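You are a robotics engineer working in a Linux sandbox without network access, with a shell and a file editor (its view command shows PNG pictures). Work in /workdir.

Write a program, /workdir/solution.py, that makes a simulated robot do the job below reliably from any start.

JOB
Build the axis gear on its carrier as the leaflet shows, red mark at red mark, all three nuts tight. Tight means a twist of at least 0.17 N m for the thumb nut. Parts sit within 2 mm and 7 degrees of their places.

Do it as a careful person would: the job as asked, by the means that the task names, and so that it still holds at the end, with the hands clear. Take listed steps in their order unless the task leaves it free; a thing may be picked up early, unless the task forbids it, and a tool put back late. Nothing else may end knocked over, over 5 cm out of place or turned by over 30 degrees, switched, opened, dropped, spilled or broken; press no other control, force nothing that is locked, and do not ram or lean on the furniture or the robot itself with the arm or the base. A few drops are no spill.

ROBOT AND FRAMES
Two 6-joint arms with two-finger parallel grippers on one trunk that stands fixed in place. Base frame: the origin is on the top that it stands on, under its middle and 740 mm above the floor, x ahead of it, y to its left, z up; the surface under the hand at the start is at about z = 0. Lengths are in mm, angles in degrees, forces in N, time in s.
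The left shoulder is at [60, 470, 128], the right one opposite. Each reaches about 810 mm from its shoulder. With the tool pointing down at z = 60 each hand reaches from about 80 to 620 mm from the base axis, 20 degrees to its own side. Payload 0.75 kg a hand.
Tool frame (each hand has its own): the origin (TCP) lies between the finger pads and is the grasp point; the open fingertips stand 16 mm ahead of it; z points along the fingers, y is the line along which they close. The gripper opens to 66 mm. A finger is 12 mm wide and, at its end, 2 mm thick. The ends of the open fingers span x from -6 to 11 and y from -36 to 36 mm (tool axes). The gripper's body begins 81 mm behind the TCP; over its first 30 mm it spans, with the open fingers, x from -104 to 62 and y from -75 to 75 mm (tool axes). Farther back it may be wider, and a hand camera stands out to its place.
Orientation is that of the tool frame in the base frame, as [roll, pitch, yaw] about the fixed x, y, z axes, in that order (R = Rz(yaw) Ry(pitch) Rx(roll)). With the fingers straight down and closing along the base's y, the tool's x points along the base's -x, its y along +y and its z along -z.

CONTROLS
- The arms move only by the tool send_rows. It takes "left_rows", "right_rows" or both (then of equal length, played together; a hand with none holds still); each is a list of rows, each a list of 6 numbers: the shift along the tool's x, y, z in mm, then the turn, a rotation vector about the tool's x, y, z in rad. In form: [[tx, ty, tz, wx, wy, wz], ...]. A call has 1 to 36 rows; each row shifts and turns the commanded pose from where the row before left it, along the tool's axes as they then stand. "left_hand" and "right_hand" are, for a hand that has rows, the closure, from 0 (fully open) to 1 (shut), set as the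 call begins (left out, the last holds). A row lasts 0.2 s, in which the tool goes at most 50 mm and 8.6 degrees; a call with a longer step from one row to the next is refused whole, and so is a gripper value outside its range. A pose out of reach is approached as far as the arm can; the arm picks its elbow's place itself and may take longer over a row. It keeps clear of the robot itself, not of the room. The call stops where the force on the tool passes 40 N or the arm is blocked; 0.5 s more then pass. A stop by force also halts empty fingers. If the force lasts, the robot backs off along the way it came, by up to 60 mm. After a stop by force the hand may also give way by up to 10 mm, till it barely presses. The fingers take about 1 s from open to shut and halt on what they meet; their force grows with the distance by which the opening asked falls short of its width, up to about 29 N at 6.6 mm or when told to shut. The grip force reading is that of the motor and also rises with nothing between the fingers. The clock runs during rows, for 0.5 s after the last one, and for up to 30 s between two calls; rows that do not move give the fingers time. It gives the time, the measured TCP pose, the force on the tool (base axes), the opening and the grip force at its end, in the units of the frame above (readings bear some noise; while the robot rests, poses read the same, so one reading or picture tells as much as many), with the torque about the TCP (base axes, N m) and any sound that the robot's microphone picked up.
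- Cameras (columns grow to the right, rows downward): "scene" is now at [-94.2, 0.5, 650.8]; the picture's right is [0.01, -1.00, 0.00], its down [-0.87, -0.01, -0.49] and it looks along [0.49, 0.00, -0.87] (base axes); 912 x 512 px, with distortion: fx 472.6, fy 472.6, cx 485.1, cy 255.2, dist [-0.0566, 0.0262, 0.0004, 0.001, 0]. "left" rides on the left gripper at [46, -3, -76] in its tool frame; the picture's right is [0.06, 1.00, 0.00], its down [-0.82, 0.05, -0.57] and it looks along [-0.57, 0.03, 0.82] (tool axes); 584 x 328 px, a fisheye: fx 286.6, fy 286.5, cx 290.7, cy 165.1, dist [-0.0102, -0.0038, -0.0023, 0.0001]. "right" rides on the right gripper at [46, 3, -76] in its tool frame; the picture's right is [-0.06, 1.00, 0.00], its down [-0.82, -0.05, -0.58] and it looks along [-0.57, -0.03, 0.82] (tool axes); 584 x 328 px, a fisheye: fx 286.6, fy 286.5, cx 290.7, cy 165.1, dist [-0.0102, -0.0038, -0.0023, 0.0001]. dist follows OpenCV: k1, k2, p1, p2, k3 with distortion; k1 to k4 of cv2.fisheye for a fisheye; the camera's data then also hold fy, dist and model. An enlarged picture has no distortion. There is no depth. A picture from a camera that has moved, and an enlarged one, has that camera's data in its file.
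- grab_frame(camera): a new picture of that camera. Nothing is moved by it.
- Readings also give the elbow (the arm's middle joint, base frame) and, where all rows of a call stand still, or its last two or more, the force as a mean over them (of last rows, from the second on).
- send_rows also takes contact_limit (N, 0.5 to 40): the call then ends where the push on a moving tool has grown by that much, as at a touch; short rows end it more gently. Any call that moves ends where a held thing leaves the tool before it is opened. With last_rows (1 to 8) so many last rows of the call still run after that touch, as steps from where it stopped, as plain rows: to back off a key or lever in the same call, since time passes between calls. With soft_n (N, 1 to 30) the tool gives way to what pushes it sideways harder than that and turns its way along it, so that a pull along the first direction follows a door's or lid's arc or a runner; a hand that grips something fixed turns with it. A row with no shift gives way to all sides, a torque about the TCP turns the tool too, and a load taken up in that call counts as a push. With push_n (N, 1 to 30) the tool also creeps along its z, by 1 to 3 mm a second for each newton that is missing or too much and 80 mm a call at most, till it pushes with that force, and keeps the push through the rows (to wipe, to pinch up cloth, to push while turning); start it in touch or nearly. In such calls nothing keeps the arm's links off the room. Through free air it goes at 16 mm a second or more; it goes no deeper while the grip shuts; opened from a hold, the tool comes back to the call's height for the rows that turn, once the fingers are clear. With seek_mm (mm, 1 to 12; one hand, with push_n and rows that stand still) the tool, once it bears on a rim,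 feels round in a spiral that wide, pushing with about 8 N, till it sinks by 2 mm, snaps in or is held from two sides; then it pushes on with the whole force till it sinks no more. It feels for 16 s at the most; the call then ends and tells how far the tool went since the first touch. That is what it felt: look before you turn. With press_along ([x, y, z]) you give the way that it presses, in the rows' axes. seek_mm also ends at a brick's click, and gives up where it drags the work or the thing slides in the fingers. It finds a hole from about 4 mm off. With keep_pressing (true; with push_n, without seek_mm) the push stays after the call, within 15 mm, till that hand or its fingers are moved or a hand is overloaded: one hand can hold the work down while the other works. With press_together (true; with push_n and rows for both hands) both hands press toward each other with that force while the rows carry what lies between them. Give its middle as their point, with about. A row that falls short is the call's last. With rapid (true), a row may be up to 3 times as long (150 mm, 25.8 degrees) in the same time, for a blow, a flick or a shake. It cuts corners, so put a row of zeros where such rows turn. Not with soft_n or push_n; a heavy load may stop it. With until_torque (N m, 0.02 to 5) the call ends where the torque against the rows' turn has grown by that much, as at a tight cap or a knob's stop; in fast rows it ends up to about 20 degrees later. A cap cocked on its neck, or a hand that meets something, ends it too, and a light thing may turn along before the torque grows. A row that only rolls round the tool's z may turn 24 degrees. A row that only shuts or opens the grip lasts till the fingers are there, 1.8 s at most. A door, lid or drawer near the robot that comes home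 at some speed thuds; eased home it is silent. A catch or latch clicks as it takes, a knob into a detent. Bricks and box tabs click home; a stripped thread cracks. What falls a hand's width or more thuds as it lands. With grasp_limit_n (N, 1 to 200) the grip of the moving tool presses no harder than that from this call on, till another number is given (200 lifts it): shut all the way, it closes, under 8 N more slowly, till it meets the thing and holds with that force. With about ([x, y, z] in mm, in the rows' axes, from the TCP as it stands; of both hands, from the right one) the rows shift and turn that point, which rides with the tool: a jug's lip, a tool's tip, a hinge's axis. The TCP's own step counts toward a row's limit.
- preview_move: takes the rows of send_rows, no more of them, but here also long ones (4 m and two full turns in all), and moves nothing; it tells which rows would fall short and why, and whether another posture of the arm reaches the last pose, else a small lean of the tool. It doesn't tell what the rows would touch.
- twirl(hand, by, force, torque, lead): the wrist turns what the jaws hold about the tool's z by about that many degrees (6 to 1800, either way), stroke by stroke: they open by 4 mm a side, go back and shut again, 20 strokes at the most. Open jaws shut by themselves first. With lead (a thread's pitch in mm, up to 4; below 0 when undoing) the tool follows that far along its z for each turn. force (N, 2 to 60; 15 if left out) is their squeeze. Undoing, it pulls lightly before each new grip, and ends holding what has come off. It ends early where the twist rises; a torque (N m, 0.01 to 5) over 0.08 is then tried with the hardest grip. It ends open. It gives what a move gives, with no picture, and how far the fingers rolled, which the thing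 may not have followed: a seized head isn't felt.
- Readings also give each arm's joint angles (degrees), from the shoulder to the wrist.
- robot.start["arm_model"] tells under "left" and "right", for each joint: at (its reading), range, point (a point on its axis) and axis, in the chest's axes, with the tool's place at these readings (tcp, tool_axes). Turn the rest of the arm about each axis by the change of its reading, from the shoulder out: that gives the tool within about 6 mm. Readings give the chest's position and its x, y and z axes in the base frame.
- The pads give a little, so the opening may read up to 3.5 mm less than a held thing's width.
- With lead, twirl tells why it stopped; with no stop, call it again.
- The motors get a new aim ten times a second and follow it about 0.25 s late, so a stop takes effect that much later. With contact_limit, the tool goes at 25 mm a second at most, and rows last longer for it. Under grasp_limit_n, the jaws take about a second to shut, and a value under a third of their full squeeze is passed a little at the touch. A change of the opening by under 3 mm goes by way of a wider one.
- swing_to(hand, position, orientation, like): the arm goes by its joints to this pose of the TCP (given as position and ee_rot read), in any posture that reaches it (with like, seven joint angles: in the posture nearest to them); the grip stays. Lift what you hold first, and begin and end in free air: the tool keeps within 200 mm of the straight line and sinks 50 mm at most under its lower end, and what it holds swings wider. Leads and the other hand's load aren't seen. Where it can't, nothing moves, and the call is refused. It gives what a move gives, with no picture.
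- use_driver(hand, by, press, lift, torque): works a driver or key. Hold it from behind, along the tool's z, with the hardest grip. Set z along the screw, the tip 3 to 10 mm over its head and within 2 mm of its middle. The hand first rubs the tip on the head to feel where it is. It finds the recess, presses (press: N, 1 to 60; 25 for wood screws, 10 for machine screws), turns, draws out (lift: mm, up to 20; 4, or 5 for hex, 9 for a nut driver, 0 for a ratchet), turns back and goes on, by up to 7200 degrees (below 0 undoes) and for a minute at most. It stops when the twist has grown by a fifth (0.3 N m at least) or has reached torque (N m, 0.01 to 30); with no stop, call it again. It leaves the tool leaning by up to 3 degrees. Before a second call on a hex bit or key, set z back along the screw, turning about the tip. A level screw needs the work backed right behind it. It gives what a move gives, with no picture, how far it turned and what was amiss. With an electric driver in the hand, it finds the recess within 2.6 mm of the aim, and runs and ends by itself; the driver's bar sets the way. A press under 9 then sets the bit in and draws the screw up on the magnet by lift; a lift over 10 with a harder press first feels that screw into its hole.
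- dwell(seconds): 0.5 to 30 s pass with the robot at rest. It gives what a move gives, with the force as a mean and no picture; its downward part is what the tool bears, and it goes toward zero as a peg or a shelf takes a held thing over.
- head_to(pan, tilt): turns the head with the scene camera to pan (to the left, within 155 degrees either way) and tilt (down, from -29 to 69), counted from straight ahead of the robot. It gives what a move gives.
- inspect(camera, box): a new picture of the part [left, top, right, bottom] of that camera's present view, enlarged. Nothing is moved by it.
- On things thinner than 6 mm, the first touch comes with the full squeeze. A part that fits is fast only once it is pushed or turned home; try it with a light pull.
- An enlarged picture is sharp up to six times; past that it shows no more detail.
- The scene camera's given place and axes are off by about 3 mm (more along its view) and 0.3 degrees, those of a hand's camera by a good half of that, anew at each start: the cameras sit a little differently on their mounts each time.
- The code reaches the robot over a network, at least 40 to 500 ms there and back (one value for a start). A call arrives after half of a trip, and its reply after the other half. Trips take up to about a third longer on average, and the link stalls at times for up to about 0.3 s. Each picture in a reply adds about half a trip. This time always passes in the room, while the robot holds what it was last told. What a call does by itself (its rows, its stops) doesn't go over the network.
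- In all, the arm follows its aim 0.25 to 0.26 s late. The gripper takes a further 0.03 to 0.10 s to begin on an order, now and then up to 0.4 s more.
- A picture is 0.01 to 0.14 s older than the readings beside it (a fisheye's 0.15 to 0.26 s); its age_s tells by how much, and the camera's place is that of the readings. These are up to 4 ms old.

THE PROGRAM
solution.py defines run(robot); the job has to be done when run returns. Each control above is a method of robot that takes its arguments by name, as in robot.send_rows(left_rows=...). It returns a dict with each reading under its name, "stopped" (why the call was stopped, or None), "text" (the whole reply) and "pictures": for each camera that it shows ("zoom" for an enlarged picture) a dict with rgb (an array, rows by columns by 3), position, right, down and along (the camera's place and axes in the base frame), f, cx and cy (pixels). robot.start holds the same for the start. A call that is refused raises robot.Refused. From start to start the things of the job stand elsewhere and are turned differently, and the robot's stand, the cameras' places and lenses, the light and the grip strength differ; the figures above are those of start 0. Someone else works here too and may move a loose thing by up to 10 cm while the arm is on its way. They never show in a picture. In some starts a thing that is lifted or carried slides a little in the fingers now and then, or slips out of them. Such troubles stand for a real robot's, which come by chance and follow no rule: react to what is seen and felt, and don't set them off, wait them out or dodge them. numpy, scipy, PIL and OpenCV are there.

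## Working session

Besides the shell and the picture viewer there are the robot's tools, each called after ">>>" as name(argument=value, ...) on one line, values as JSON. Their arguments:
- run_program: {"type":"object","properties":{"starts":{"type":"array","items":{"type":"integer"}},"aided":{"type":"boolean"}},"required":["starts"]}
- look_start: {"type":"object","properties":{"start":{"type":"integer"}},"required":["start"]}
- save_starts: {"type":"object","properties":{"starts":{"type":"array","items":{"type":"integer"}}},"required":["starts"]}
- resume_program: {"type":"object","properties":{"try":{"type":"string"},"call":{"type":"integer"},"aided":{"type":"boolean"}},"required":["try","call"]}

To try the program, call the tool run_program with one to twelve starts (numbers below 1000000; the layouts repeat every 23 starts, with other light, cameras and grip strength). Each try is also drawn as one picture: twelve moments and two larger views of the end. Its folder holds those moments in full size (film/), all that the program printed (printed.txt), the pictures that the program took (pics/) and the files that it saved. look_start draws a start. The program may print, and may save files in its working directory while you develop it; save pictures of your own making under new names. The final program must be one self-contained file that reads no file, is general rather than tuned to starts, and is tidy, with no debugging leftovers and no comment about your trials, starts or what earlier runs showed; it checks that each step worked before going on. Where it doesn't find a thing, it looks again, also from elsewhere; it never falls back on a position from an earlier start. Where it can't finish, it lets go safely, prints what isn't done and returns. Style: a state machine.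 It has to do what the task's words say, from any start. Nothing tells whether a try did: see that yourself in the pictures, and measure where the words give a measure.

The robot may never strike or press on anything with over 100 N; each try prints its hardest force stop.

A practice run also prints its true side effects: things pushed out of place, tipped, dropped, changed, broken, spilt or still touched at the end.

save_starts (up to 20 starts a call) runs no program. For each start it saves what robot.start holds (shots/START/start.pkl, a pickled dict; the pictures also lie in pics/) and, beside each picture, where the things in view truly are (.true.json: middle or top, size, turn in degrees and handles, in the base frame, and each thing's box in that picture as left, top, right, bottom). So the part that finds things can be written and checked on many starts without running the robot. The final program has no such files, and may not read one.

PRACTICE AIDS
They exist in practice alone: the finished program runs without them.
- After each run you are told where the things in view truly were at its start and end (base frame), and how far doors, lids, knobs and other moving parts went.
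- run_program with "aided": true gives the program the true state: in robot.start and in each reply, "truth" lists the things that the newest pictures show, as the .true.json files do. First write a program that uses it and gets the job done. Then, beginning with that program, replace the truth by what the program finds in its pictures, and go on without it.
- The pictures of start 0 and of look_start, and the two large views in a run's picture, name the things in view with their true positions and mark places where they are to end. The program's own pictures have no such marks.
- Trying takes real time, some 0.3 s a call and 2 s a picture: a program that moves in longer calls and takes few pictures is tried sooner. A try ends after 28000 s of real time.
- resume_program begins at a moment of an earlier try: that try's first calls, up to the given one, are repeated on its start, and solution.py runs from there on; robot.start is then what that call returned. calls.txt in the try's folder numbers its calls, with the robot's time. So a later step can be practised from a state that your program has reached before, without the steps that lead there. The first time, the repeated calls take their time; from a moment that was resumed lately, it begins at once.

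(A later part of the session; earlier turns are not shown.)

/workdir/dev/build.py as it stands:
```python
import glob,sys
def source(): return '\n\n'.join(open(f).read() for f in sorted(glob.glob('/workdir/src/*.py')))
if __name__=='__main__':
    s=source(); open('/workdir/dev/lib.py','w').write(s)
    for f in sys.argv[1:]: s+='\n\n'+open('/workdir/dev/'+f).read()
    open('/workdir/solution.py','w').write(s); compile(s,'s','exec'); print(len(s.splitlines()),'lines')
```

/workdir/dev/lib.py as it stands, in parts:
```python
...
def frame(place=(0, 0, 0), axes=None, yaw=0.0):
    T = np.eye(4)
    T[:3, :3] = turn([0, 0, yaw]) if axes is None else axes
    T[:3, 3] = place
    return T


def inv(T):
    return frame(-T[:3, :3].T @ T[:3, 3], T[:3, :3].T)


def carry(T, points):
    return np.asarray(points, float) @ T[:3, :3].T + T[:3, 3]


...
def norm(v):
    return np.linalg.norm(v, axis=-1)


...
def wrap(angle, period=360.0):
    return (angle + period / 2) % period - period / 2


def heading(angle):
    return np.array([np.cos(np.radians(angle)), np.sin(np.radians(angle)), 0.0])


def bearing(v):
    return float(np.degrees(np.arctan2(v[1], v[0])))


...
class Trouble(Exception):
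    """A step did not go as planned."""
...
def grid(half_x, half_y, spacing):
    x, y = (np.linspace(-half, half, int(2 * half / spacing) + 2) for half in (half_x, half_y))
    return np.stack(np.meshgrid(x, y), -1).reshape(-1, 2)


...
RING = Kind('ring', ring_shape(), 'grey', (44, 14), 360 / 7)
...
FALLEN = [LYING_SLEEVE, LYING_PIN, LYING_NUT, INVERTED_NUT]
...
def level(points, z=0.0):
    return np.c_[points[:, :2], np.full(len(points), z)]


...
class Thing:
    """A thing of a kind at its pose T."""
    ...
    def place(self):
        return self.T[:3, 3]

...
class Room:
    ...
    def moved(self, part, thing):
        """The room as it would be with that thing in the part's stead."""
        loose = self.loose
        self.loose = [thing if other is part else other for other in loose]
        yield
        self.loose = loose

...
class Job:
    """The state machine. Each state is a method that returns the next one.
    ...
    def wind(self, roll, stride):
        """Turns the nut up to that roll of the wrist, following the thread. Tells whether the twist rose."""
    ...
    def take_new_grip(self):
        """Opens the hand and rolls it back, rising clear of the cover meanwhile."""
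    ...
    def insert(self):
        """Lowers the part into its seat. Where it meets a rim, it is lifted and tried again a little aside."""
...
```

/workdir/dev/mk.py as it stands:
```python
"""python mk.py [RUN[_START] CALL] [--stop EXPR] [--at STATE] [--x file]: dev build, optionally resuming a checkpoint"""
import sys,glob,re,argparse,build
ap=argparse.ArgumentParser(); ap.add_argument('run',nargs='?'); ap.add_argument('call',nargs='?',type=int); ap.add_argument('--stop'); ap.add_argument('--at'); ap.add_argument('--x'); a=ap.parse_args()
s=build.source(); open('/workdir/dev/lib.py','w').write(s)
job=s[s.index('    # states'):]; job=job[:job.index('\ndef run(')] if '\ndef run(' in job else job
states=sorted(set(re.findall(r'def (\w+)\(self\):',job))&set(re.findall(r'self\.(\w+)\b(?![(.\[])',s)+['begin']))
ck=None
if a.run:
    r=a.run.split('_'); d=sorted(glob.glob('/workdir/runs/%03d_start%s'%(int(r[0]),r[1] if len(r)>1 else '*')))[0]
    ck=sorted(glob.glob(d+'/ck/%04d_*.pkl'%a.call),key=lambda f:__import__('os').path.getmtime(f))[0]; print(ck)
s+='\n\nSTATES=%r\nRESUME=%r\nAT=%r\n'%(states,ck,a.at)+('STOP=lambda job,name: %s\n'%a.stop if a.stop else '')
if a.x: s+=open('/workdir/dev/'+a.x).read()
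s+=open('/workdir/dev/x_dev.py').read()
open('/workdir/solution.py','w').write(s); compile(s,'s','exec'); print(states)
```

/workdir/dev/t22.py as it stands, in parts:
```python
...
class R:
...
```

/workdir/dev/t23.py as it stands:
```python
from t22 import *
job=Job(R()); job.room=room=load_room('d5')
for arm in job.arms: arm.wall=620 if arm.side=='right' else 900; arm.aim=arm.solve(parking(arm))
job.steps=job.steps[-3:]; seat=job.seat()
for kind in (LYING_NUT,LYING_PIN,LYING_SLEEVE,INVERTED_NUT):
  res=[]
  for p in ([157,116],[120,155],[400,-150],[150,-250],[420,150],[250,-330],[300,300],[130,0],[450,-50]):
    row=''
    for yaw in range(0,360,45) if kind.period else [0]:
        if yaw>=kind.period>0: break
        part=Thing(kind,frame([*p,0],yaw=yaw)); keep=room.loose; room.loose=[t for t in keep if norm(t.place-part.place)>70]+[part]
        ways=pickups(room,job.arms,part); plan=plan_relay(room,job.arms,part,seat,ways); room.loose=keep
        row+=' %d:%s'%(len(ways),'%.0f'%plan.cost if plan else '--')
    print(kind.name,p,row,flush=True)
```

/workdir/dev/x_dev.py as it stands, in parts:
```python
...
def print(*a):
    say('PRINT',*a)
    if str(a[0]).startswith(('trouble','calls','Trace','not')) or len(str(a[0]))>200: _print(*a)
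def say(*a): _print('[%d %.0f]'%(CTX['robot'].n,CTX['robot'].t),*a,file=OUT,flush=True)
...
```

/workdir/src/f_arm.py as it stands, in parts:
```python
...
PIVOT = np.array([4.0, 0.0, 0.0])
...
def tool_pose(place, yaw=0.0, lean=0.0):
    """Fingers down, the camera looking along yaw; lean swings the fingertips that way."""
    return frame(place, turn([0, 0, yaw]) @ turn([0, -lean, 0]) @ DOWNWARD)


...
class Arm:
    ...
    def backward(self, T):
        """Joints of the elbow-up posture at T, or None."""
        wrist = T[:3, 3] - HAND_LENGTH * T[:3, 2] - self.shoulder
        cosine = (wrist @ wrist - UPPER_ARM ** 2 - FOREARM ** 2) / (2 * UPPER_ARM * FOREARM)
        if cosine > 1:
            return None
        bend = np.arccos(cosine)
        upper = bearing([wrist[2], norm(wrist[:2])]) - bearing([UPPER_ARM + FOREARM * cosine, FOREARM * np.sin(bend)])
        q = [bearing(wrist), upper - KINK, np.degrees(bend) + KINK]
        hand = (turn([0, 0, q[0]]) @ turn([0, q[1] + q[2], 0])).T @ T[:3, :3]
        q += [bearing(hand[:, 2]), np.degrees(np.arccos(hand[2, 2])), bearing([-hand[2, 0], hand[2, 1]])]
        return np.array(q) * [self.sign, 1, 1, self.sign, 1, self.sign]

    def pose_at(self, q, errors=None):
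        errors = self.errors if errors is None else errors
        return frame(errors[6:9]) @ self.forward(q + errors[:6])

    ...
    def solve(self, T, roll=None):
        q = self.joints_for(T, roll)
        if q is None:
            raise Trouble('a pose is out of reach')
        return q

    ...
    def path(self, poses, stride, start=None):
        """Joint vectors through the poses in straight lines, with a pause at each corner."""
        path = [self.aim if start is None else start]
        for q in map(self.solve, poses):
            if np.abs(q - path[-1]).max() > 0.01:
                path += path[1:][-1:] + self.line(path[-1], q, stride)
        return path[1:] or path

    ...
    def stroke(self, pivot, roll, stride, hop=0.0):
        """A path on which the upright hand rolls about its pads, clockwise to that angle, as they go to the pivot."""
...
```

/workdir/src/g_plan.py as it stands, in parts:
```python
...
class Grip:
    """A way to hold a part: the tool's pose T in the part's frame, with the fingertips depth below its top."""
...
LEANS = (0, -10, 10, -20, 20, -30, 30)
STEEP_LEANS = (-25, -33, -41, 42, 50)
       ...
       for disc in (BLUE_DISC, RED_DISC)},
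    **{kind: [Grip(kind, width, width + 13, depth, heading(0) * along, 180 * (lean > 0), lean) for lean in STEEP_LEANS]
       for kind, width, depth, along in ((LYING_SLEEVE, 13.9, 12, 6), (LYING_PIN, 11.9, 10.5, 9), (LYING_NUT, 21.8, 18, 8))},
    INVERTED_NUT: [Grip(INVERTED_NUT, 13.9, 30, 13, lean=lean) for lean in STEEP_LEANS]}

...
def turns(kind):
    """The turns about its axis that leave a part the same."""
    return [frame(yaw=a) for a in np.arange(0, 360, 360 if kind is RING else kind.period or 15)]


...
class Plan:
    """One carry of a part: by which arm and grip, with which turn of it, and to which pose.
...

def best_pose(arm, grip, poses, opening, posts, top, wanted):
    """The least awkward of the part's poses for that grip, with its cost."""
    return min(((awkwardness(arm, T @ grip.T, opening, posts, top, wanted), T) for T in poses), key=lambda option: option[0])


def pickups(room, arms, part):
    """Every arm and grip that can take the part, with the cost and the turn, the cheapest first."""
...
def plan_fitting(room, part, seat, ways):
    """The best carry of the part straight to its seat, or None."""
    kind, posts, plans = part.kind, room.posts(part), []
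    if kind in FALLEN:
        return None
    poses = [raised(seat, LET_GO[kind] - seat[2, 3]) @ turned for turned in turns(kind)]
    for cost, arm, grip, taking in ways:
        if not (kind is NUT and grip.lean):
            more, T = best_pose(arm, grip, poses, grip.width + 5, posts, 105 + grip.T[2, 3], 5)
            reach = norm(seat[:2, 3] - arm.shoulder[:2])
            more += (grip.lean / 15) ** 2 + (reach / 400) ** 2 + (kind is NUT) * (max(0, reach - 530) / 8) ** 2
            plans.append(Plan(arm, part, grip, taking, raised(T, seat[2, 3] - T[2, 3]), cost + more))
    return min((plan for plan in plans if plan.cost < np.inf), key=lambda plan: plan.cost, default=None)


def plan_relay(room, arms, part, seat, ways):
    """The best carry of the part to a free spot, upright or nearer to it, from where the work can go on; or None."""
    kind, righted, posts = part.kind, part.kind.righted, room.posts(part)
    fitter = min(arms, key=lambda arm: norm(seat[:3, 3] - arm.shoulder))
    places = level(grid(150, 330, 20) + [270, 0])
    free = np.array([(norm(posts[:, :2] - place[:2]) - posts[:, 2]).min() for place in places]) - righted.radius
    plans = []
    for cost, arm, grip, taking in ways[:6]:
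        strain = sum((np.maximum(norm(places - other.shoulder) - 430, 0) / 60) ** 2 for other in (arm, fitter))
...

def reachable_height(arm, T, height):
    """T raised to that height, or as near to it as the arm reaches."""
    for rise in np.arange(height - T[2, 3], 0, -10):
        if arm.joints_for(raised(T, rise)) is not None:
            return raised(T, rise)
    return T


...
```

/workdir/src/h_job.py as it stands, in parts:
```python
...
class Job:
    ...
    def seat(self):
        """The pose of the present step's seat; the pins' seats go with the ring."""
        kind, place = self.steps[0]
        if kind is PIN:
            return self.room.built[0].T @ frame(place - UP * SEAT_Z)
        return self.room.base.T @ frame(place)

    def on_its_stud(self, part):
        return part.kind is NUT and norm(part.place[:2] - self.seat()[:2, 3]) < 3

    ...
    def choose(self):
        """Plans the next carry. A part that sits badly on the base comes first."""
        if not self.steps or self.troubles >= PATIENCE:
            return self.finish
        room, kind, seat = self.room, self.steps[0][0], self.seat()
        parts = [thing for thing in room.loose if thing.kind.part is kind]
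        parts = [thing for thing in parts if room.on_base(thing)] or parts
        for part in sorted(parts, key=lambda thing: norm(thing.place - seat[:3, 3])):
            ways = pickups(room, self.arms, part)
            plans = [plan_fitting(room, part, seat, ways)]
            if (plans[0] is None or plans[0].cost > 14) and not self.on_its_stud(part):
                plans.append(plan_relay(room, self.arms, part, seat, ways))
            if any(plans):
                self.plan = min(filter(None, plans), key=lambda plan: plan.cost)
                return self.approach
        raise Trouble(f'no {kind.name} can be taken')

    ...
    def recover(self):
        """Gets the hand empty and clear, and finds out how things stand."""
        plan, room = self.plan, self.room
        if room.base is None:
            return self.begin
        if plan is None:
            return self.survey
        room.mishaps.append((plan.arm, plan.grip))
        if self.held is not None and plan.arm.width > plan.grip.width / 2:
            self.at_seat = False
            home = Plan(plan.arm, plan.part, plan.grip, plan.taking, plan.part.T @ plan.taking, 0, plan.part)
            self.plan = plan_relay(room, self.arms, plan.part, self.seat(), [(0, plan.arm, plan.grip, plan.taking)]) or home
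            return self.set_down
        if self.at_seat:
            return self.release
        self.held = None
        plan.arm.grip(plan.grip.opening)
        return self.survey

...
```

```bash
cd /workdir/dev; cat > /tmp/e.py <<'E'
p='/workdir/src/g_plan.py'; s=open(p).read()
a=s.index("def plan_relay("); b=s.index("def reachable_height")
s=s[:a]+'''def plan_relay(room, arms, part, seat, ways, state):
    """The best carry of the part to a free spot, where it rests in that state and the work can go on; or None."""
    kind, posts = part.kind, room.posts(part)
    fitter = min(arms, key=lambda arm: norm(seat[:3, 3] - arm.shoulder))
    places = level(grid(150, 330, 20) + [270, 0])
    free = np.array([(norm(posts[:, :2] - place[:2]) - posts[:, 2]).min() for place in places]) - state.radius
    rolls = turns(kind) if state is kind else turns(kind.part)
    plans = []
    for cost, arm, grip, taking in ways[:6]:
        strain = sum((np.maximum(norm(places - other.shoulder) - 430, 0) / 60) ** 2 for other in (arm, fitter))
        merit = strain + (np.maximum(45 - free, 0) / 12) ** 2 + np.where(free < 12, np.inf, 0)
        for _ in range(8 if kind in FALLEN else 3):
            k = merit.argmin()
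            outward = bearing(places[k] - arm.shoulder)
            yaws = range(0, 360 if state is RING else int(state.period), 45) or [0]
            for yaw in [0] if state is kind and kind in FALLEN else yaws:
                rest = Thing(state, frame(places[k], yaw=outward + yaw))
                poses = [rest.T @ (turned if state is kind else state.pose @ turned @ inv(kind.pose)) for turned in rolls]
                more, T = best_pose(arm, grip, poses, grip.opening, posts, 70, 8)
                plans.append(Plan(arm, part, grip, taking, T, cost + more + merit[k], rest))
            merit[norm(places - places[k]) < 50] = np.inf
    done = []
    for plan in sorted((plan for plan in plans if plan.cost < np.inf), key=lambda plan: plan.cost)[:12]:
        with room.moved(part, plan.rest):
            onward = plan_carry(room, arms, plan.rest, seat, detour=state is not kind)
        if onward:
            plan.cost += 4 + onward.cost
            done.append(plan)
        if len(done) == (1 if state in FALLEN else 3):
            break
    return cheapest(done)


def plan_carry(room, arms, part, seat, detour=True):
    """The best next carry of the part, or None. A detour only brings it to a handier place."""
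    kind, ways = part.kind, pickups(room, arms, part)
    if kind in FALLEN:
        plan = plan_relay(room, arms, part, seat, [way for way in ways if way[2].lean in STEEP_LEANS], kind.righted)
    else:
        plan = plan_fitting(room, part, seat, ways)
    if detour and (plan is None or (plan.cost > 14 and kind not in FALLEN)):
        return cheapest([plan, plan_relay(room, arms, part, seat, ways, kind)])
    return plan


'''+s[b:]
s=s.replace('''def best_pose(arm''','''def cheapest(plans):
    return min((plan for plan in plans if plan and plan.cost < np.inf), key=lambda plan: plan.cost, default=None)


def best_pose(arm''')
s=s.replace('''    if kind in FALLEN:
        return None
''','')
s=s.replace("    return min((plan for plan in plans if plan.cost < np.inf), key=lambda plan: plan.cost, default=None)\n\n\ndef plan_relay","    return cheapest(plans)\n\n\ndef plan_relay")
s=s.replace('''    **{kind: [Grip(kind, width, width + 13, depth, heading(0) * along, 180 * (lean > 0), lean) for lean in STEEP_LEANS]
''','''    **{kind: [Grip(kind, width, width + 13, depth, heading(0) * along, 180 * (lean > 0), lean) for lean in STEEP_LEANS]
       + [Grip(kind, width, width + 13, depth, heading(0) * along, yaw, lean) for yaw in (0, 180) for lean in LEANS[:5]]
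''')
s=s.replace("for lean in STEEP_LEANS]}","for lean in STEEP_LEANS + LEANS[:3]]}")
open(p,'w').write(s)
p='/workdir/src/h_job.py'; s=open(p).read()
a=s.index("            ways = pickups(room, self.arms, part)"); b=s.index("        raise Trouble(f'no {kind.name} can be taken')")
s=s[:a]+'''            plan = plan_carry(room, self.arms, part, seat, detour=not self.on_its_stud(part))
            if plan:
                self.plan = plan
                return self.approach
'''+s[b:]
s=s.replace("for part in sorted(parts, key=lambda thing: norm(thing.place - seat[:3, 3])):","for part in sorted(parts, key=lambda thing: (thing.kind in FALLEN, norm(thing.place - seat[:3, 3]))):")
s=s.replace('''            self.plan = plan_relay(room, self.arms, plan.part, self.seat(), [(0, plan.arm, plan.grip, plan.taking)]) or home''','''            way = (0, plan.arm, plan.grip, plan.taking)
            self.plan = plan_relay(room, self.arms, plan.part, self.seat(), [way], plan.part.kind) or home''')
open(p,'w').write(s)
E
python /tmp/e.py; python build.py; sed -i "s/ways=pickups(room,job.arms,part); plan=plan_relay(room,job.arms,part,seat,ways); room.loose=keep/t=time.time(); plan=plan_carry(room,job.arms,part,seat); room.loose=keep/; s/row+=' %d:%s'%(len(ways),'%.0f'%plan.cost if plan else '--')/row+=' %s(%.0fs)'%('%.0f'%plan.cost+'=+'[plan.rest.kind is not kind] if plan else '--',time.time()-t)/; s/for kind in (LYING_NUT,LYING_PIN,LYING_SLEEVE,INVERTED_NUT):/for kind in [FALLEN[int(a)] for a in sys.argv[1:]]:/" t23.py; (python t23.py 2 > /tmp/o1 2>&1 & python t23.py 0 1 3 > /tmp/o2 2>&1; wait); cat /tmp/o1 /tmp/o2
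```

```text
1732 lines
lying thumb nut [157, 116]  14=(2s) 17+(1s) 28=(1s) 15=(2s) 15=(2s) 14=(1s) 10+(2s) 14=(2s)
lying thumb nut [120, 155]  15=(2s) 20+(1s) 29=(1s) 15=(2s) 13+(1s) 15=(1s) 15=(2s) 11+(1s)
lying thumb nut [400, -150]  28=(1s) 28=(1s) 23+(2s) 21+(1s) 19+(2s) --(0s) 29=(1s) 28=(1s)
lying thumb nut [150, -250]  17+(2s) 16+(3s) 13+(1s) 17+(2s) 19+(2s) 29=(1s) 29=(1s) 19+(2s)
lying thumb nut [420, 150]  15=(2s) 16=(1s) 15+(1s) --(0s) 15+(1s) 16=(1s) 22+(1s) 15=(2s)
lying thumb nut [250, -330]  --(0s) --(0s) --(0s) --(0s) --(0s) --(0s) 21+(1s) --(0s)
lying thumb nut [300, 300]  11+(1s) 12+(1s) 15+(1s) 17=(1s) 15=(1s) 18+(1s) 13+(1s) 11+(1s)
lying thumb nut [130, 0]  16=(1s) 15+(1s) 28=(1s) --(0s) --(0s) 17=(1s) 15=(1s) 13+(1s)
lying thumb nut [450, -50]  29=(1s) 28=(1s) 13+(1s) 30=(1s) 22=(1s) --(0s) 23+(2s) 32=(1s)
lying sleeve [157, 116]  15=(2s) 20+(1s) 11+(1s) 15=(2s)
lying sleeve [120, 155]  13+(2s) 25+(1s) 15=(3s) 11+(2s)
lying sleeve [400, -150]  22+(1s) 34=(1s) 34=(1s) 21+(2s)
lying sleeve [150, -250]  19+(2s) 18+(1s) 14+(1s) 19+(4s)
lying sleeve [420, 150]  15+(1s) 16=(2s) 15+(1s) 16=(2s)
lying sleeve [250, -330]  --(0s) --(0s) 23+(2s) --(0s)
lying sleeve [300, 300]  11+(1s) 12+(1s) 14+(1s) 11+(1s)
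lying sleeve [130, 0]  16=(3s) 16+(2s) 16=(2s) 13+(1s)
lying sleeve [450, -50]  34=(2s) 34=(1s) 13+(1s) 19=(2s)
lying pin [157, 116]  20+(1s) 12+(1s) 10+(1s) 13+(1s)
lying pin [120, 155]  12+(1s) 13+(1s) 22+(1s) 11+(1s)
lying pin [400, -150]  20+(3s) 18=(1s) 18=(1s) 12+(1s)
lying pin [150, -250]  17+(2s) 16+(2s) 12+(1s) 17+(2s)
lying pin [420, 150]  13+(1s) 15+(1s) 11+(1s) 15=(1s)
lying pin [250, -330]  --(0s) --(0s) 20+(2s) --(0s)
lying pin [300, 300]  10+(1s) 11+(1s) 11+(1s) 10+(1s)
lying pin [130, 0]  14+(1s) 14+(1s) 12+(1s) 11+(1s)
lying pin [450, -50]  16+(1s) 18=(1s) 12+(1s) 12+(1s)
inverted thumb nut [157, 116]  25+(2s)
inverted thumb nut [120, 155]  26+(1s)
inverted thumb nut [400, -150]  29+(1s)
inverted thumb nut [150, -250]  30+(1s)
inverted thumb nut [420, 150]  31+(2s)
inverted thumb nut [250, -330]  47+(2s)
inverted thumb nut [300, 300]  27+(1s)
inverted thumb nut [130, 0]  31=(3s)
inverted thumb nut [450, -50]  29+(1s)
```

```bash
cd /workdir/dev; cat > /tmp/e.py <<'E'
p='/workdir/src/g_plan.py'; s=open(p).read()
s=s.replace('''            yaws = range(0, 360 if state is RING else int(state.period), 45) or [0]
            for yaw in [0] if state is kind and kind in FALLEN else yaws:
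''','''            for yaw in range(0, 360 if state is RING else int(state.period), 45) or [0]:
''')
s=s.replace('''                plans.append(Plan(arm, part, grip, taking, T, cost + more + merit[k], rest))''','''                more += merit[k] + (state in FALLEN) * (wrap(yaw) / 40) ** 2
                plans.append(Plan(arm, part, grip, taking, T, cost + more, rest))''')
open(p,'w').write(s)
E
python /tmp/e.py; python build.py; cat > x_exp3.py <<'E'
def PATCH0(job):
    rel=Job.release
    def release(self):
        global TWIST
        if len(self.steps)==1 and self.tight:
            CTX['state']='tighten'
            for TWIST in (0.35,0.5,0.7):
                self.take_new_grip(); say('LADDER',TWIST,self.wind(-90,6.0))
        return rel(self)
    release.__name__='release'; Job.release=release
E
(python t23.py 2 > /tmp/o1 2>&1 & python t22.py d5 d2 0 > /tmp/o2 2>&1; wait); cat /tmp/o1 /tmp/o2; python - <<'E'
import sys; sys.path.insert(0,'/workdir/dev')
from t22 import *
job=Job(R()); arm=job.arms[1]; arm.aim=arm.solve(tool_pose([330,-26,106],40)); p=carry(arm.pose_at(arm.aim),PIVOT)
for q in arm.stroke(p,-155,60,hop=12): T=arm.pose_at(q); print(q,carry(T,PIVOT),T[:3,3])
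E
python mk.py --x x_exp3.py
```

```text
1732 lines
lying thumb nut [157, 116]  14=(2s) 17+(1s) 23=(2s) 15=(2s) 15=(2s) 14=(2s) 10+(1s) 14=(2s)
lying thumb nut [120, 155]  15=(2s) 20+(1s) 17=(3s) 15=(2s) 13+(1s) 15=(2s) 15=(2s) 11+(1s)
lying thumb nut [400, -150]  33=(2s) 33=(2s) 23+(2s) 21+(1s) 19+(2s) 35=(2s) 34=(2s) 34=(2s)
lying thumb nut [150, -250]  17+(2s) 16+(2s) 13+(1s) 17+(2s) 19+(2s) 34=(2s) 34=(2s) 19+(2s)
lying thumb nut [420, 150]  15=(2s) 16=(2s) 15+(1s) 19=(2s) 15+(1s) 16=(2s) 22+(1s) 15=(1s)
lying thumb nut [250, -330]  --(0s) --(0s) --(0s) --(0s) --(0s) --(0s) 21+(1s) --(0s)
lying thumb nut [300, 300]  11+(1s) 12+(1s) 15+(1s) 17=(1s) 15=(1s) 18+(1s) 13+(1s) 11+(1s)
lying thumb nut [130, 0]  16=(2s) 15+(1s) 19=(2s) 20=(1s) 20=(2s) 17=(1s) 15=(2s) 13+(1s)
lying thumb nut [450, -50]  29=(1s) 28=(1s) 13+(1s) 35=(2s) 34=(2s) 35=(1s) 23+(2s) 26=(1s)
/workdir/dev/lib.py:899: RuntimeWarning: invalid value encountered in arccos
  bend = np.arccos(cosine)
start d5 base [303.15  17.12   0.  ]
  lying sleeve       [163.68 147.42   0.  ] right lean  50 cost 17.4 t 2.8+0.5 -> sleeve [ 157.5  -271.76    0.  ] ROUTE no free way leads there
  lying pin          [315.55 276.46   0.  ] left  lean -25 cost 10.2 t 2.9+0.0 -> pin [120.   155.29   0.  ] rise 26 20
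  lying pin          [ 139.93 -335.83    0.  ] right lean -25 cost 10.5 t 1.0+0.0 -> pin [ 157.5  -232.94    0.  ] rise 26 20
  thumb nut          [ 438.53 -299.71    0.  ] right lean   0 cost 7.9 t 2.6+0.0 -> thumb nut [120.   0.   0.] rise 26 20
  inverted thumb nut [124.71 -94.75   0.  ] left  lean  10 cost 33.0 t 4.6+0.0 -> inverted thumb nut [120.    77.65   0.  ] rise 29 20
  inverted thumb nut [120.    77.65   0.  ] left  lean -41 cost 28.7 t 2.2+0.0 -> lying thumb nut [157.5  194.12   0.  ] rise 29 20
  lying thumb nut    [157.5  194.12   0.  ] left  lean -33 cost 11.8 t 1.6+0.0 -> thumb nut [120.   155.29   0.  ] rise 34 20
  inverted thumb nut [  97.93 -269.03    0.  ] right lean -41 cost 28.4 t 1.4+0.0 -> lying thumb nut [ 120.   -252.35    0.  ] rise 29 20
  lying thumb nut    [ 120.   -252.35    0.  ] right lean -33 cost 12.0 t 0.9+0.0 -> thumb nut [ 120.   -116.47    0.  ] rise 34 20
start d2 base [251.36  75.75   0.  ]
  lying sleeve       [ 357.19 -349.      0.  ] right lean -41 cost 24.4 t 2.7+0.0 -> sleeve [120.   -58.24   0.  ] rise 28 20
  lying pin          [188.94 238.9    0.  ] left  lean -25 cost 9.7 t 1.5+0.0 -> pin [213.75 213.53   0.  ] rise 26 20
  thumb nut          [ 123.2  -277.69    0.  ] right lean   0 cost 7.5 t 3.9+0.0 -> thumb nut [120.   -19.41   0.  ] rise 26 20
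  thumb nut          [ 274.8 -331.3    0. ] right lean   0 cost 7.3 t 3.8+0.0 -> thumb nut [120.   -19.41   0.  ] rise 26 20
  inverted thumb nut [ 390.36 -146.23    0.  ] left  lean -41 cost 28.9 t 2.2+0.1 -> lying thumb nut [120.   271.76   0.  ] rise 29 20
  lying thumb nut    [120.   271.76   0.  ] left  lean -33 cost 11.4 t 1.6+0.0 -> thumb nut [270.   232.94   0.  ] rise 34 20
start 0 base [302.33 -26.09   0.  ]
  gold cam           [405.14  -0.94   0.  ] right lean   0 cost 17.0 t 0.7+0.1 -> gold cam [ 120.   -174.71    0.  ] rise 23 20
[ 59.12  34.62  59.73   0.    85.65 -39.2 ] [326.96 -28.57 118.  ] [326.38 -24.61 118.  ]
[ 59.28  33.74  61.26   0.    85.   -97.1 ] [326.95 -28.54 118.  ] [323.28 -26.94 118.  ]
[  59.03   33.31   64.31   -0.     82.38 -155.  ] [326.93 -28.56 106.  ] [323.61 -30.8  106.  ]
['approach', 'begin', 'bring', 'calibrate', 'check', 'choose', 'finish', 'grasp', 'insert', 'let_go', 'recover', 'release', 'screw', 'set_down', 'survey', 'tighten']
```

```bash
cd /workdir/dev; sed -i 's/        if cosine > 1:/        if abs(cosine) > 1:/' ../src/f_arm.py; python mk.py --x x_exp3.py
```

```text
['approach', 'begin', 'bring', 'calibrate', 'check', 'choose', 'finish', 'grasp', 'insert', 'let_go', 'recover', 'release', 'screw', 'set_down', 'survey', 'tighten']
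```

>>> run_program(starts=[1,3,6,8])

```text
start 1: the program ran to its end; ended at 999 s after 573 calls; force stops 0; side effects: none; picture: runs/017_start1/film.png
truly, at the start (base frame, mm): pin ring middle [193.0, 273.0, 13.0], turned 95.0 degrees; gold cam middle [140.0, 120.0, 5.0], turned 96.0 degrees; blue disc middle [282.0, 463.0, 5.0], turned 27.0 degrees; black cam middle [464.0, 166.0, 5.0], turned 16.0 degrees; red disc middle [474.0, 395.0, 5.0], turned 81.0 degrees; ring pin middle [204.0, 17.0, 24.0], turned 24.0 degrees; ring pin middle [415.0, -257.0, 24.0], turned -58.0 degrees; ring pin middle [181.0, 73.0, 24.0], turned 60.0 degrees; ring pin middle [196.0, -337.0, 24.0], turned -132.0 degrees; ring pin middle [456.0, -202.0, 24.0], turned -95.0 degrees; ring pin middle [427.0, 70.0, 24.0], turned 114.0 degrees; ring pin middle [172.0, -262.0, 24.0], turned -95.0 degrees; roller sleeve middle [352.0, -300.0, 17.0], turned -7.0 degrees; roller sleeve middle [104.0, -153.0, 17.0], turned 44.0 degrees; roller sleeve middle [123.0, 35.0, 17.0], turned 97.0 degrees; carrier cover middle [284.0, -385.0, 11.0], turned -161.0 degrees
truly, at the end (base frame, mm): pin ring middle [305.0, 70.0, 31.0], turned -90.0 degrees; gold cam middle [305.0, 67.0, 37.0], turned -91.0 degrees; blue disc middle [305.0, 67.0, 37.0], turned 90.0 degrees; black cam middle [305.0, 73.0, 47.0], turned -93.0 degrees; red disc middle [306.0, 73.0, 47.0], turned 31.0 degrees; ring pin middle [305.0, 18.0, 42.0], turned 10.0 degrees; ring pin middle [254.0, 82.0, 42.0], turned -12.0 degrees; ring pin middle [356.0, 81.0, 42.0], turned 135.0 degrees; ring pin middle [264.0, 38.0, 42.0], turned 161.0 degrees; ring pin middle [328.0, 117.0, 42.0], turned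 -64.0 degrees; ring pin middle [346.0, 37.0, 42.0], turned 101.0 degrees; ring pin middle [283.0, 117.0, 42.0], turned 136.0 degrees; roller sleeve middle [291.0, 46.0, 49.0], turned 25.0 degrees; roller sleeve middle [291.0, 94.0, 49.0], turned 62.0 degrees; roller sleeve middle [333.0, 70.0, 49.0], turned 146.0 degrees; carrier cover middle [301.0, 77.0, 77.0], turned 30.0 degrees
trouble: the left arm was stopped: stopped in row 9 (left hand): the held thing left the tool; the commanded pose is now the measured one
trouble: the grip missed the red disc
trouble: the thumb nut does not go in
trouble: the left arm was stopped: stopped in row 5 (left hand): the held thing left the tool; the commanded pose is now the measured one
trouble: the thumb nut sits badly
trouble: the thumb nut is not between the fingers
trouble: the thumb nut sits badly
trouble: the thumb nut is not between the fingers
trouble: the thumb nut sits badly
trouble: the thumb nut is not between the fingers
trouble: the thumb nut sits badly
trouble: the thumb nut is not between the fingers
trouble: the thumb nut sits badly
calls 573 real 2323 s left 3

start 3: the program ran to its end; ended at 1384 s after 744 calls; force stops 0; side effects: none; picture: runs/017_start3/film.png
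truly, at the start (base frame, mm): pin ring middle [137.0, 146.0, 13.0], turned 69.0 degrees; gold cam middle [448.0, 239.0, 5.0], turned 162.0 degrees; blue disc middle [283.0, 388.0, 5.0], turned -77.0 degrees; black cam middle [598.0, 228.0, 5.0], turned 78.0 degrees; red disc middle [455.0, 382.0, 5.0], turned 150.0 degrees; ring pin middle [461.0, 176.0, 24.0], turned 20.0 degrees; ring pin middle [442.0, -235.0, 24.0], turned 46.0 degrees; ring pin middle [469.0, -105.0, 24.0], turned 55.0 degrees; ring pin middle [76.0, -96.0, 24.0], turned -36.0 degrees; ring pin middle [383.0, -204.0, 24.0], turned -46.0 degrees; ring pin middle [395.0, -108.0, 24.0], turned 159.0 degrees; ring pin middle [166.0, -68.0, 24.0], turned -72.0 degrees; roller sleeve middle [434.0, 28.0, 17.0], turned -9.0 degrees; roller sleeve middle [496.0, -303.0, 17.0], turned -47.0 degrees; roller sleeve middle [392.0, -263.0, 17.0], turned 128.0 degrees; carrier cover middle [180.0, -5.0, 11.0], turned 96.0 degrees
truly, at the end (base frame, mm): pin ring middle [305.0, 20.0, 31.0], turned -90.0 degrees; gold cam middle [305.0, 17.0, 37.0], turned -89.0 degrees; blue disc middle [305.0, 17.0, 37.0], turned -90.0 degrees; black cam middle [305.0, 23.0, 47.0], turned -90.0 degrees; red disc middle [305.0, 23.0, 47.0], turned 92.0 degrees; ring pin middle [355.0, 32.0, 42.0], turned 98.0 degrees; ring pin middle [264.0, -12.0, 42.0], turned 58.0 degrees; ring pin middle [345.0, -13.0, 42.0], turned 86.0 degrees; ring pin middle [283.0, 67.0, 42.0], turned -35.0 degrees; ring pin middle [254.0, 32.0, 42.0], turned -32.0 degrees; ring pin middle [304.0, -32.0, 42.0], turned 113.0 degrees; ring pin middle [327.0, 67.0, 42.0], turned -57.0 degrees; roller sleeve middle [333.0, 20.0, 49.0], turned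 5.0 degrees; roller sleeve middle [291.0, -4.0, 49.0], turned 41.0 degrees; roller sleeve middle [291.0, 45.0, 49.0], turned -171.0 degrees; carrier cover middle [301.0, 14.0, 77.0], turned 149.0 degrees
trouble: the pin sits badly
trouble: the pin sits badly
trouble: the pin sits badly
trouble: the pin sits badly
trouble: the pin sits badly
trouble: the thumb nut is not between the fingers
trouble: the thumb nut sits badly
trouble: the thumb nut is not between the fingers
trouble: the thumb nut sits badly
trouble: the thumb nut is not between the fingers
trouble: the thumb nut sits badly
trouble: the thumb nut is not between the fingers
trouble: the thumb nut sits badly
trouble: the thumb nut is not between the fingers
trouble: the thumb nut sits badly
trouble: the thumb nut is not between the fingers
trouble: the thumb nut sits badly
trouble: the thumb nut is not between the fingers
trouble: the thumb nut sits badly
trouble: the thumb nut is not between the fingers
trouble: the thumb nut sits badly
trouble: the thumb nut is not between the fingers
trouble: the thumb nut sits badly
calls 744 real 2697 s left 2

start 6: the program ran to its end; ended at 1445 s after 838 calls; force stops 0; side effects: none; picture: runs/017_start6/film.png
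truly, at the start (base frame, mm): pin ring middle [163.0, 66.0, 13.0], turned 171.0 degrees; gold cam middle [391.0, 61.0, 5.0], turned 74.0 degrees; blue disc middle [163.0, 286.0, 5.0], turned 64.0 degrees; black cam middle [318.0, 53.0, 5.0], turned 164.0 degrees; red disc middle [386.0, 265.0, 5.0], turned -24.0 degrees; ring pin middle [550.0, -352.0, 24.0], turned 2.0 degrees; ring pin middle [375.0, -205.0, 24.0], turned 3.0 degrees; ring pin middle [136.0, -102.0, 24.0], turned -178.0 degrees; ring pin middle [426.0, -443.0, 24.0], turned -12.0 degrees; ring pin middle [177.0, -123.0, 24.0], turned -162.0 degrees; ring pin middle [447.0, -31.0, 24.0], turned -96.0 degrees; ring pin middle [446.0, -364.0, 24.0], turned 128.0 degrees; roller sleeve middle [384.0, -389.0, 17.0], turned -18.0 degrees; roller sleeve middle [373.0, -285.0, 17.0], turned -58.0 degrees; roller sleeve middle [132.0, -264.0, 17.0], turned -27.0 degrees; carrier cover middle [431.0, -282.0, 11.0], turned -92.0 degrees
truly, at the end (base frame, mm): pin ring middle [305.0, -80.0, 31.0], turned -89.0 degrees; gold cam middle [305.0, -83.0, 37.0], turned -92.0 degrees; blue disc middle [305.0, -83.0, 37.0], turned 151.0 degrees; black cam middle [305.0, -77.0, 47.0], turned -88.0 degrees; red disc middle [305.0, -77.0, 47.0], turned -30.0 degrees; ring pin middle [282.0, -34.0, 42.0], turned 94.0 degrees; ring pin middle [265.0, -113.0, 42.0], turned 9.0 degrees; ring pin middle [356.0, -68.0, 42.0], turned 162.0 degrees; ring pin middle [254.0, -70.0, 42.0], turned 49.0 degrees; ring pin middle [306.0, -132.0, 42.0], turned -175.0 degrees; ring pin middle [346.0, -112.0, 42.0], turned -84.0 degrees; ring pin middle [327.0, -33.0, 42.0], turned 141.0 degrees; roller sleeve middle [291.0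, -104.0, 49.0], turned 29.0 degrees; roller sleeve middle [333.0, -80.0, 49.0], turned -40.0 degrees; roller sleeve middle [291.0, -55.0, 49.0], turned -28.0 degrees; carrier cover middle [312.0, -80.0, 77.0], turned -91.0 degrees
trouble: the blue disc is not where it was
trouble: the pin sits badly
trouble: the pin sits badly
trouble: the pin sits badly
trouble: the pin sits badly
trouble: the pin sits badly
trouble: the pin sits badly
trouble: the pin is not seen in the hand
trouble: the pin is not where it was
trouble: the pin is not where it was
trouble: the pin sits badly
trouble: the pin sits badly
trouble: the pin sits badly
trouble: the pin sits badly
trouble: the thumb nut is not between the fingers
trouble: the thumb nut sits badly
trouble: the thumb nut is not between the fingers
trouble: the thumb nut sits badly
trouble: the thumb nut is not between the fingers
trouble: the thumb nut sits badly
trouble: the thumb nut is not between the fingers
trouble: the thumb nut sits badly
trouble: the thumb nut is not between the fingers
trouble: the thumb nut sits badly
trouble: the thumb nut is not between the fingers
trouble: the thumb nut sits badly
trouble: the thumb nut is not between the fingers
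trouble: the thumb nut sits badly
calls 838 real 2761 s left 2

start 8: the program ran to its end; ended at 957 s after 521 calls; force stops 0; side effects: none; picture: runs/017_start8/film.png
truly, at the start (base frame, mm): pin ring middle [204.0, 174.0, 13.0], turned 164.0 degrees; gold cam middle [399.0, -169.0, 5.0], turned 109.0 degrees; blue disc middle [227.0, 380.0, 5.0], turned 36.0 degrees; black cam middle [381.0, 244.0, 5.0], turned -156.0 degrees; red disc middle [506.0, 385.0, 5.0], turned 173.0 degrees; ring pin middle [340.0, 131.0, 24.0], turned 68.0 degrees; ring pin middle [179.0, 50.0, 24.0], turned 81.0 degrees; ring pin middle [302.0, -361.0, 24.0], turned 123.0 degrees; ring pin middle [144.0, -307.0, 24.0], turned 102.0 degrees; ring pin middle [446.0, 81.0, 24.0], turned -137.0 degrees; ring pin middle [423.0, -212.0, 24.0], turned -173.0 degrees; ring pin middle [187.0, -308.0, 24.0], turned -142.0 degrees; roller sleeve middle [432.0, -106.0, 17.0], turned 17.0 degrees; roller sleeve middle [436.0, -44.0, 17.0], turned 72.0 degrees; roller sleeve middle [212.0, -390.0, 17.0], turned -171.0 degrees; carrier cover middle [134.0, -75.0, 11.0], turned -48.0 degrees
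truly, at the end (base frame, mm): pin ring middle [305.0, 20.0, 31.0], turned -91.0 degrees; gold cam middle [305.0, 17.0, 37.0], turned -90.0 degrees; blue disc middle [305.0, 17.0, 37.0], turned -30.0 degrees; black cam middle [305.0, 23.0, 47.0], turned -90.0 degrees; red disc middle [305.0, 23.0, 47.0], turned 150.0 degrees; ring pin middle [356.0, 31.0, 42.0], turned 112.0 degrees; ring pin middle [304.0, -32.0, 42.0], turned 84.0 degrees; ring pin middle [264.0, -12.0, 42.0], turned 139.0 degrees; ring pin middle [255.0, 33.0, 42.0], turned 9.0 degrees; ring pin middle [345.0, -12.0, 42.0], turned -151.0 degrees; ring pin middle [328.0, 67.0, 42.0], turned -154.0 degrees; ring pin middle [283.0, 67.0, 42.0], turned -113.0 degrees; roller sleeve middle [291.0, 44.0, 49.0], turned 60.0 degrees; roller sleeve middle [291.0, -4.0, 49.0], turned -141.0 degrees; carrier cover middle [311.0, 20.0, 77.0], turned -90.0 degrees; thumb nut middle [357.0, -371.0, 14.0], turned -58.0 degrees
trouble: the black cam sits badly
trouble: no free way leads there
trouble: the thumb nut is not between the fingers
trouble: the thumb nut sits badly
trouble: the thumb nut is not between the fingers
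trouble: the thumb nut sits badly
trouble: the thumb nut is not between the fingers
trouble: the thumb nut sits badly
trouble: the thumb nut is not between the fingers
trouble: the thumb nut sits badly
trouble: the thumb nut is not between the fingers
trouble: the thumb nut sits badly
calls 521 real 2216 s left 3
```

```bash
cd /workdir/runs; awk '/== screw/{f=1} f' 017_start8/trace.txt | grep -v "  fit\|  look" | head -75 | cut -c1-170
```

```text
[407 682] == screw thumb nut
[408 685]     turn pos [332.76  22.99 113.11] d [ 1.03 -1.33  3.2 ] q6 -154.6/-155.0 w 21.0 Fz 4.2 Tz 0.11
[409 689]     back pos [334.74  25.23 103.3 ] d [-1.16 -0.58 -2.99] q6 154.6/155.0 w 31.7 Fz 0.7 Tz -0.05
[409 689]   miss [-1.2  -0.59 -2.99] dq [ 0.1   0.18  0.26  0.12 -0.3  -0.4 ] F [ 4.2 -7.1  0.7]
[410 691]     back pos [335.93  25.53 109.08] d [ 0.03 -0.29  2.79] q6 155.2/155.0 w 31.7 Fz 2.5 Tz -0.06
[410 691]   miss [ 0.05 -0.28  2.8 ] dq [ 0.01 -0.15 -0.28 -0.    0.27  0.22] F [1.2 0.6 2.5]
[411 694]     back pos [335.73  25.85 108.85] d [-0.18  0.03  2.57] q6 155.1/155.0 w 31.7 Fz 2.9 Tz -0.01
[411 694]   miss [-0.17  0.03  2.58] dq [ 0.05 -0.33  0.08 -0.1  -0.03  0.15] F [ 0.4 -0.6  2.9]
[412 697]     back pos [335.92  25.65 108.67] d [ 0.01 -0.17  2.39] q6 155.0/155.0 w 31.7 Fz 2.3 Tz -0.11
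[412 697]   miss [ 0.01 -0.17  2.4 ] dq [-0.   -0.12 -0.24  0.02  0.25  0.01] F [ 0.4 -0.9  2.3]
[413 701]     turn pos [331.88  23.86 106.27] d [-1.14 -0.21  1.06] q6 -154.4/-155.0 w 21.0 Fz 1.6 Tz 0.07
[414 705]     back pos [336.82  26.41 100.13] d [ 0.92  0.59 -6.16] q6 154.7/155.0 w 31.8 Fz 0.5 Tz -0.06
[414 705]   miss [ 0.9   0.59 -6.19] dq [-0.07  0.57  0.18 -0.13 -0.28 -0.31] F [ 5.3 -7.7  0.5]
[415 708]     back pos [336.12  25.25 110.03] d [ 0.22 -0.57  3.75] q6 155.1/155.0 w 31.8 Fz 1.7 Tz -0.06
[415 708]   miss [ 0.22 -0.56  3.78] dq [-0.   -0.31 -0.18  0.04  0.07  0.11] F [ 0.7 -0.9  1.7]
[416 710]     back pos [335.92  25.35 107.37] d [ 0.02 -0.46  1.09] q6 155.1/155.0 w 31.8 Fz 2.7 Tz -0.03
[416 710]   miss [ 0.03 -0.46  1.1 ] dq [ 0.01 -0.03 -0.15  0.02  0.06  0.12] F [ 1.6 -0.5  2.7]
[417 714]     turn pos [332.18  23.59 105.57] d [-0.85 -0.49  0.36] q6 -154.5/-155.0 w 21.1 Fz 3.2 Tz 0.09
[418 718]     back pos [335.94  26.23  99.87] d [ 0.03  0.41 -6.42] q6 154.7/155.0 w 31.8 Fz -1.5 Tz -0.05
[418 718]   miss [ 0.01  0.41 -6.46] dq [ 0.    0.67  0.07 -0.08 -0.07 -0.28] F [ 4.5 -5.1 -1.5]
[419 721]     back pos [334.92  26.54 108.06] d [-0.98  0.72  1.78] q6 155.1/155.0 w 31.8 Fz 2.0 Tz -0.09
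[419 721]   miss [-0.97  0.72  1.8 ] dq [-0.02 -0.47  0.48  0.19 -0.19  0.14] F [ 1.  -2.6  2. ]
[420 725]     turn pos [329.79  25.17 104.97] d [-3.23  1.1  -0.24] q6 -154.1/-155.0 w 20.3 Fz 3.3 Tz 0.1
[421 729]     back pos [336.74  25.51 100.84] d [ 0.84 -0.3  -5.44] q6 155.1/155.0 w 31.7 Fz 0.3 Tz -0.06
[421 729]   miss [ 0.85 -0.3  -5.48] dq [-0.02  0.78 -0.32 -0.12  0.08  0.11] F [ 6.  -9.4  0.3]
[422 732]     back pos [335.83  25.63 109.74] d [-0.07 -0.19  3.46] q6 155.1/155.0 w 31.7 Fz 1.1 Tz -0.03
[422 732]   miss [-0.07 -0.19  3.48] dq [ 0.05 -0.33 -0.1  -0.09  0.11  0.1 ] F [ 2.  -3.4  1.1]
[423 735]     back pos [335.92  25.73 110.25] d [ 0.02 -0.09  3.96] q6 155.1/155.0 w 31.7 Fz 2.6 Tz -0.09
[423 735]   miss [ 0.03 -0.09  3.98] dq [-0.03 -0.32 -0.2   0.1   0.24  0.09] F [ 1.  -1.2  2.6]
[424 737]     back pos [335.42  25.45 107.96] d [-0.48 -0.37  1.67] q6 155.2/155.0 w 31.7 Fz 1.2 Tz -0.07
[424 737]   miss [-0.47 -0.37  1.69] dq [ 0.04 -0.2   0.03  0.08 -0.03  0.23] F [ 2.1 -2.   1.2]
[425 742]     turn pos [331.89  24.05 106.68] d [-1.13 -0.03  1.47] q6 -154.7/-155.0 w 20.5 Fz 4.5 Tz 0.11
[426 746]     back pos [336.22  26.23 100.45] d [ 0.32  0.42 -5.84] q6 154.4/155.0 w 31.6 Fz 0.6 Tz -0.07
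[426 746]   miss [ 0.28  0.41 -5.87] dq [-0.05  0.57  0.13 -0.01 -0.17 -0.56] F [  6.  -10.1   0.6]
[427 749]     back pos [336.42  25.05 111.34] d [ 0.52 -0.77  5.06] q6 155.2/155.0 w 31.6 Fz 1.8 Tz -0.06
[427 749]   miss [ 0.53 -0.77  5.09] dq [-0.01 -0.32 -0.41  0.01  0.24  0.21] F [ 1.6 -0.4  1.8]
[428 751]     back pos [335.43  25.74 109.05] d [-0.47 -0.08  2.77] q6 155.1/155.0 w 31.6 Fz 1.3 Tz -0.1
[428 751]   miss [-0.47 -0.08  2.78] dq [ 0.07 -0.3  -0.02 -0.06  0.1   0.11] F [ 1.5 -1.3  1.3]
[429 754]     back pos [335.61  25.94 108.68] d [-0.29  0.12  2.39] q6 154.9/155.0 w 31.6 Fz 2.0 Tz -0.05
[429 754]   miss [-0.29  0.12  2.41] dq [-0.03 -0.24 -0.04  0.14  0.15 -0.06] F [ 1.8 -2.4  2. ]
[430 759]     turn pos [331.76  23.78 107.29] d [-1.26 -0.29  2.08] q6 -154.8/-155.0 w 20.6 Fz 5.1 Tz 0.11
[431 763]     back pos [336.52  26.31 100.06] d [ 0.62  0.5  -6.23] q6 154.6/155.0 w 31.7 Fz -0.1 Tz -0.05
[431 763]   miss [ 0.6   0.49 -6.27] dq [-0.08  0.77 -0.15 -0.02  0.11 -0.38] F [ 6.2 -9.6 -0.1]
[432 766]     back pos [335.92  25.93 108.46] d [0.01 0.11 2.18] q6 155.1/155.0 w 31.7 Fz 2.2 Tz -0.07
[432 766]   miss [0.02 0.11 2.19] dq [-0.04 -0.22 -0.03  0.08  0.09  0.09] F [ 2.4 -3.3  2.2]
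[433 770]     turn pos [331.78  24.06 107.01] d [-1.24 -0.02  1.8 ] q6 -154.5/-155.0 w 20.4 Fz 4.8 Tz 0.08
[434 774]     back pos [336.53  25.43 102.75] d [ 0.62 -0.39 -3.53] q6 154.6/155.0 w 32.3 Fz 0.2 Tz -0.07
[434 774]   miss [ 0.59 -0.39 -3.58] dq [ 0.04  0.75 -0.63 -0.2   0.46 -0.41] F [ 6.  -9.3  0.2]
[435 777]     back pos [336.51  25.32 110.06] d [ 0.61 -0.49  3.78] q6 155.0/155.0 w 32.3 Fz 1.4 Tz -0.08
[435 777]   miss [ 0.62 -0.49  3.81] dq [-0.14 -0.24 -0.3   0.3   0.17  0.02] F [ 1.4 -1.   1.4]
[436 780]     back pos [336.41  25.84 110.16] d [0.51 0.03 3.87] q6 154.8/155.0 w 32.3 Fz 3.1 Tz -0.08
[436 780]   miss [0.5  0.02 3.89] dq [-0.09 -0.22 -0.37  0.1   0.38 -0.19] F [ 0.8 -1.5  3.1]
[437 782]     back pos [335.34  25.64 108.66] d [-0.56 -0.18  2.37] q6 155.2/155.0 w 32.3 Fz 1.5 Tz -0.05
[437 782]   miss [-0.56 -0.18  2.38] dq [ 0.08 -0.25 -0.03 -0.05  0.09  0.16] F [0.9 0.  1.5]
[438 787]     turn pos [331.89  23.85 103.26] d [-1.14 -0.22 -1.95] q6 -153.8/-155.0 w 21.1 Fz 3.3 Tz 0.35
[439 791]     back pos [335.92  26.34 100.53] d [ 0.02  0.52 -5.76] q6 154.5/155.0 w 31.9 Fz 0.1 Tz -0.07
[439 791]   miss [-0.02  0.51 -5.79] dq [ 0.01  0.44  0.34 -0.12 -0.33 -0.47] F [ 7.  -9.   0.1]
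[440 794]     back pos [335.72  25.54 110.53] d [-0.18 -0.28  4.24] q6 155.2/155.0 w 31.6 Fz 2.6 Tz -0.07
[440 794]   miss [-0.17 -0.28  4.27] dq [ 0.04 -0.47 -0.   -0.03  0.01  0.19] F [ 1.7 -0.6  2.6]
[441 796]     back pos [335.11  26.55 107.77] d [-0.79  0.73  1.49] q6 155.3/155.0 w 31.6 Fz 1.9 Tz -0.08
[441 796]   miss [-0.77  0.73  1.5 ] dq [ 0.02 -0.42  0.45  0.03 -0.18  0.33] F [ 0.7 -1.4  1.9]
[442 800]   TEXT send_rows stopped in row 13 (left hand): the held thing left the tool; the commanded pose is now the measured one | left joints allow a turn about the to
[442 800]     turn pos [339.82   1.53 110.16] d [  6.8  -22.54   4.95] q6 -31.6/-155.0 w 0.2 Fz 0.0 Tz 0.02
[442 800] PRINT trouble: the thumb nut is not between the fingers
[442 800] == recover thumb nut
[442 800] == release thumb nut
[443 802]   grip 28.8 -> 27.4 0.1
[444 803] == check thumb nut
[446 804]     best thumb nut share 0.59 n 155 [-0.09 -0.27 -0.52 -0.08  0.12 -0.  ] rivals 0.39@3
[446 804]   SEAT thumb nut [-0.09 -0.27 -0.52 -0.08  0.12 -0.  ]
[446 804] PRINT trouble: the thumb nut sits badly
[446 804] == choose thumb nut
[446 804] == approach thumb nut left lean 0 cost 5.8  thumb nut [336.67  22.06  70.78]
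[451 811]     best thumb nut share 0.59 n 168 [-0.53 -0.46  0.55 -0.   -0.01 -0.  ] rivals 0.40@3
[451 811] == grasp thumb nut
```

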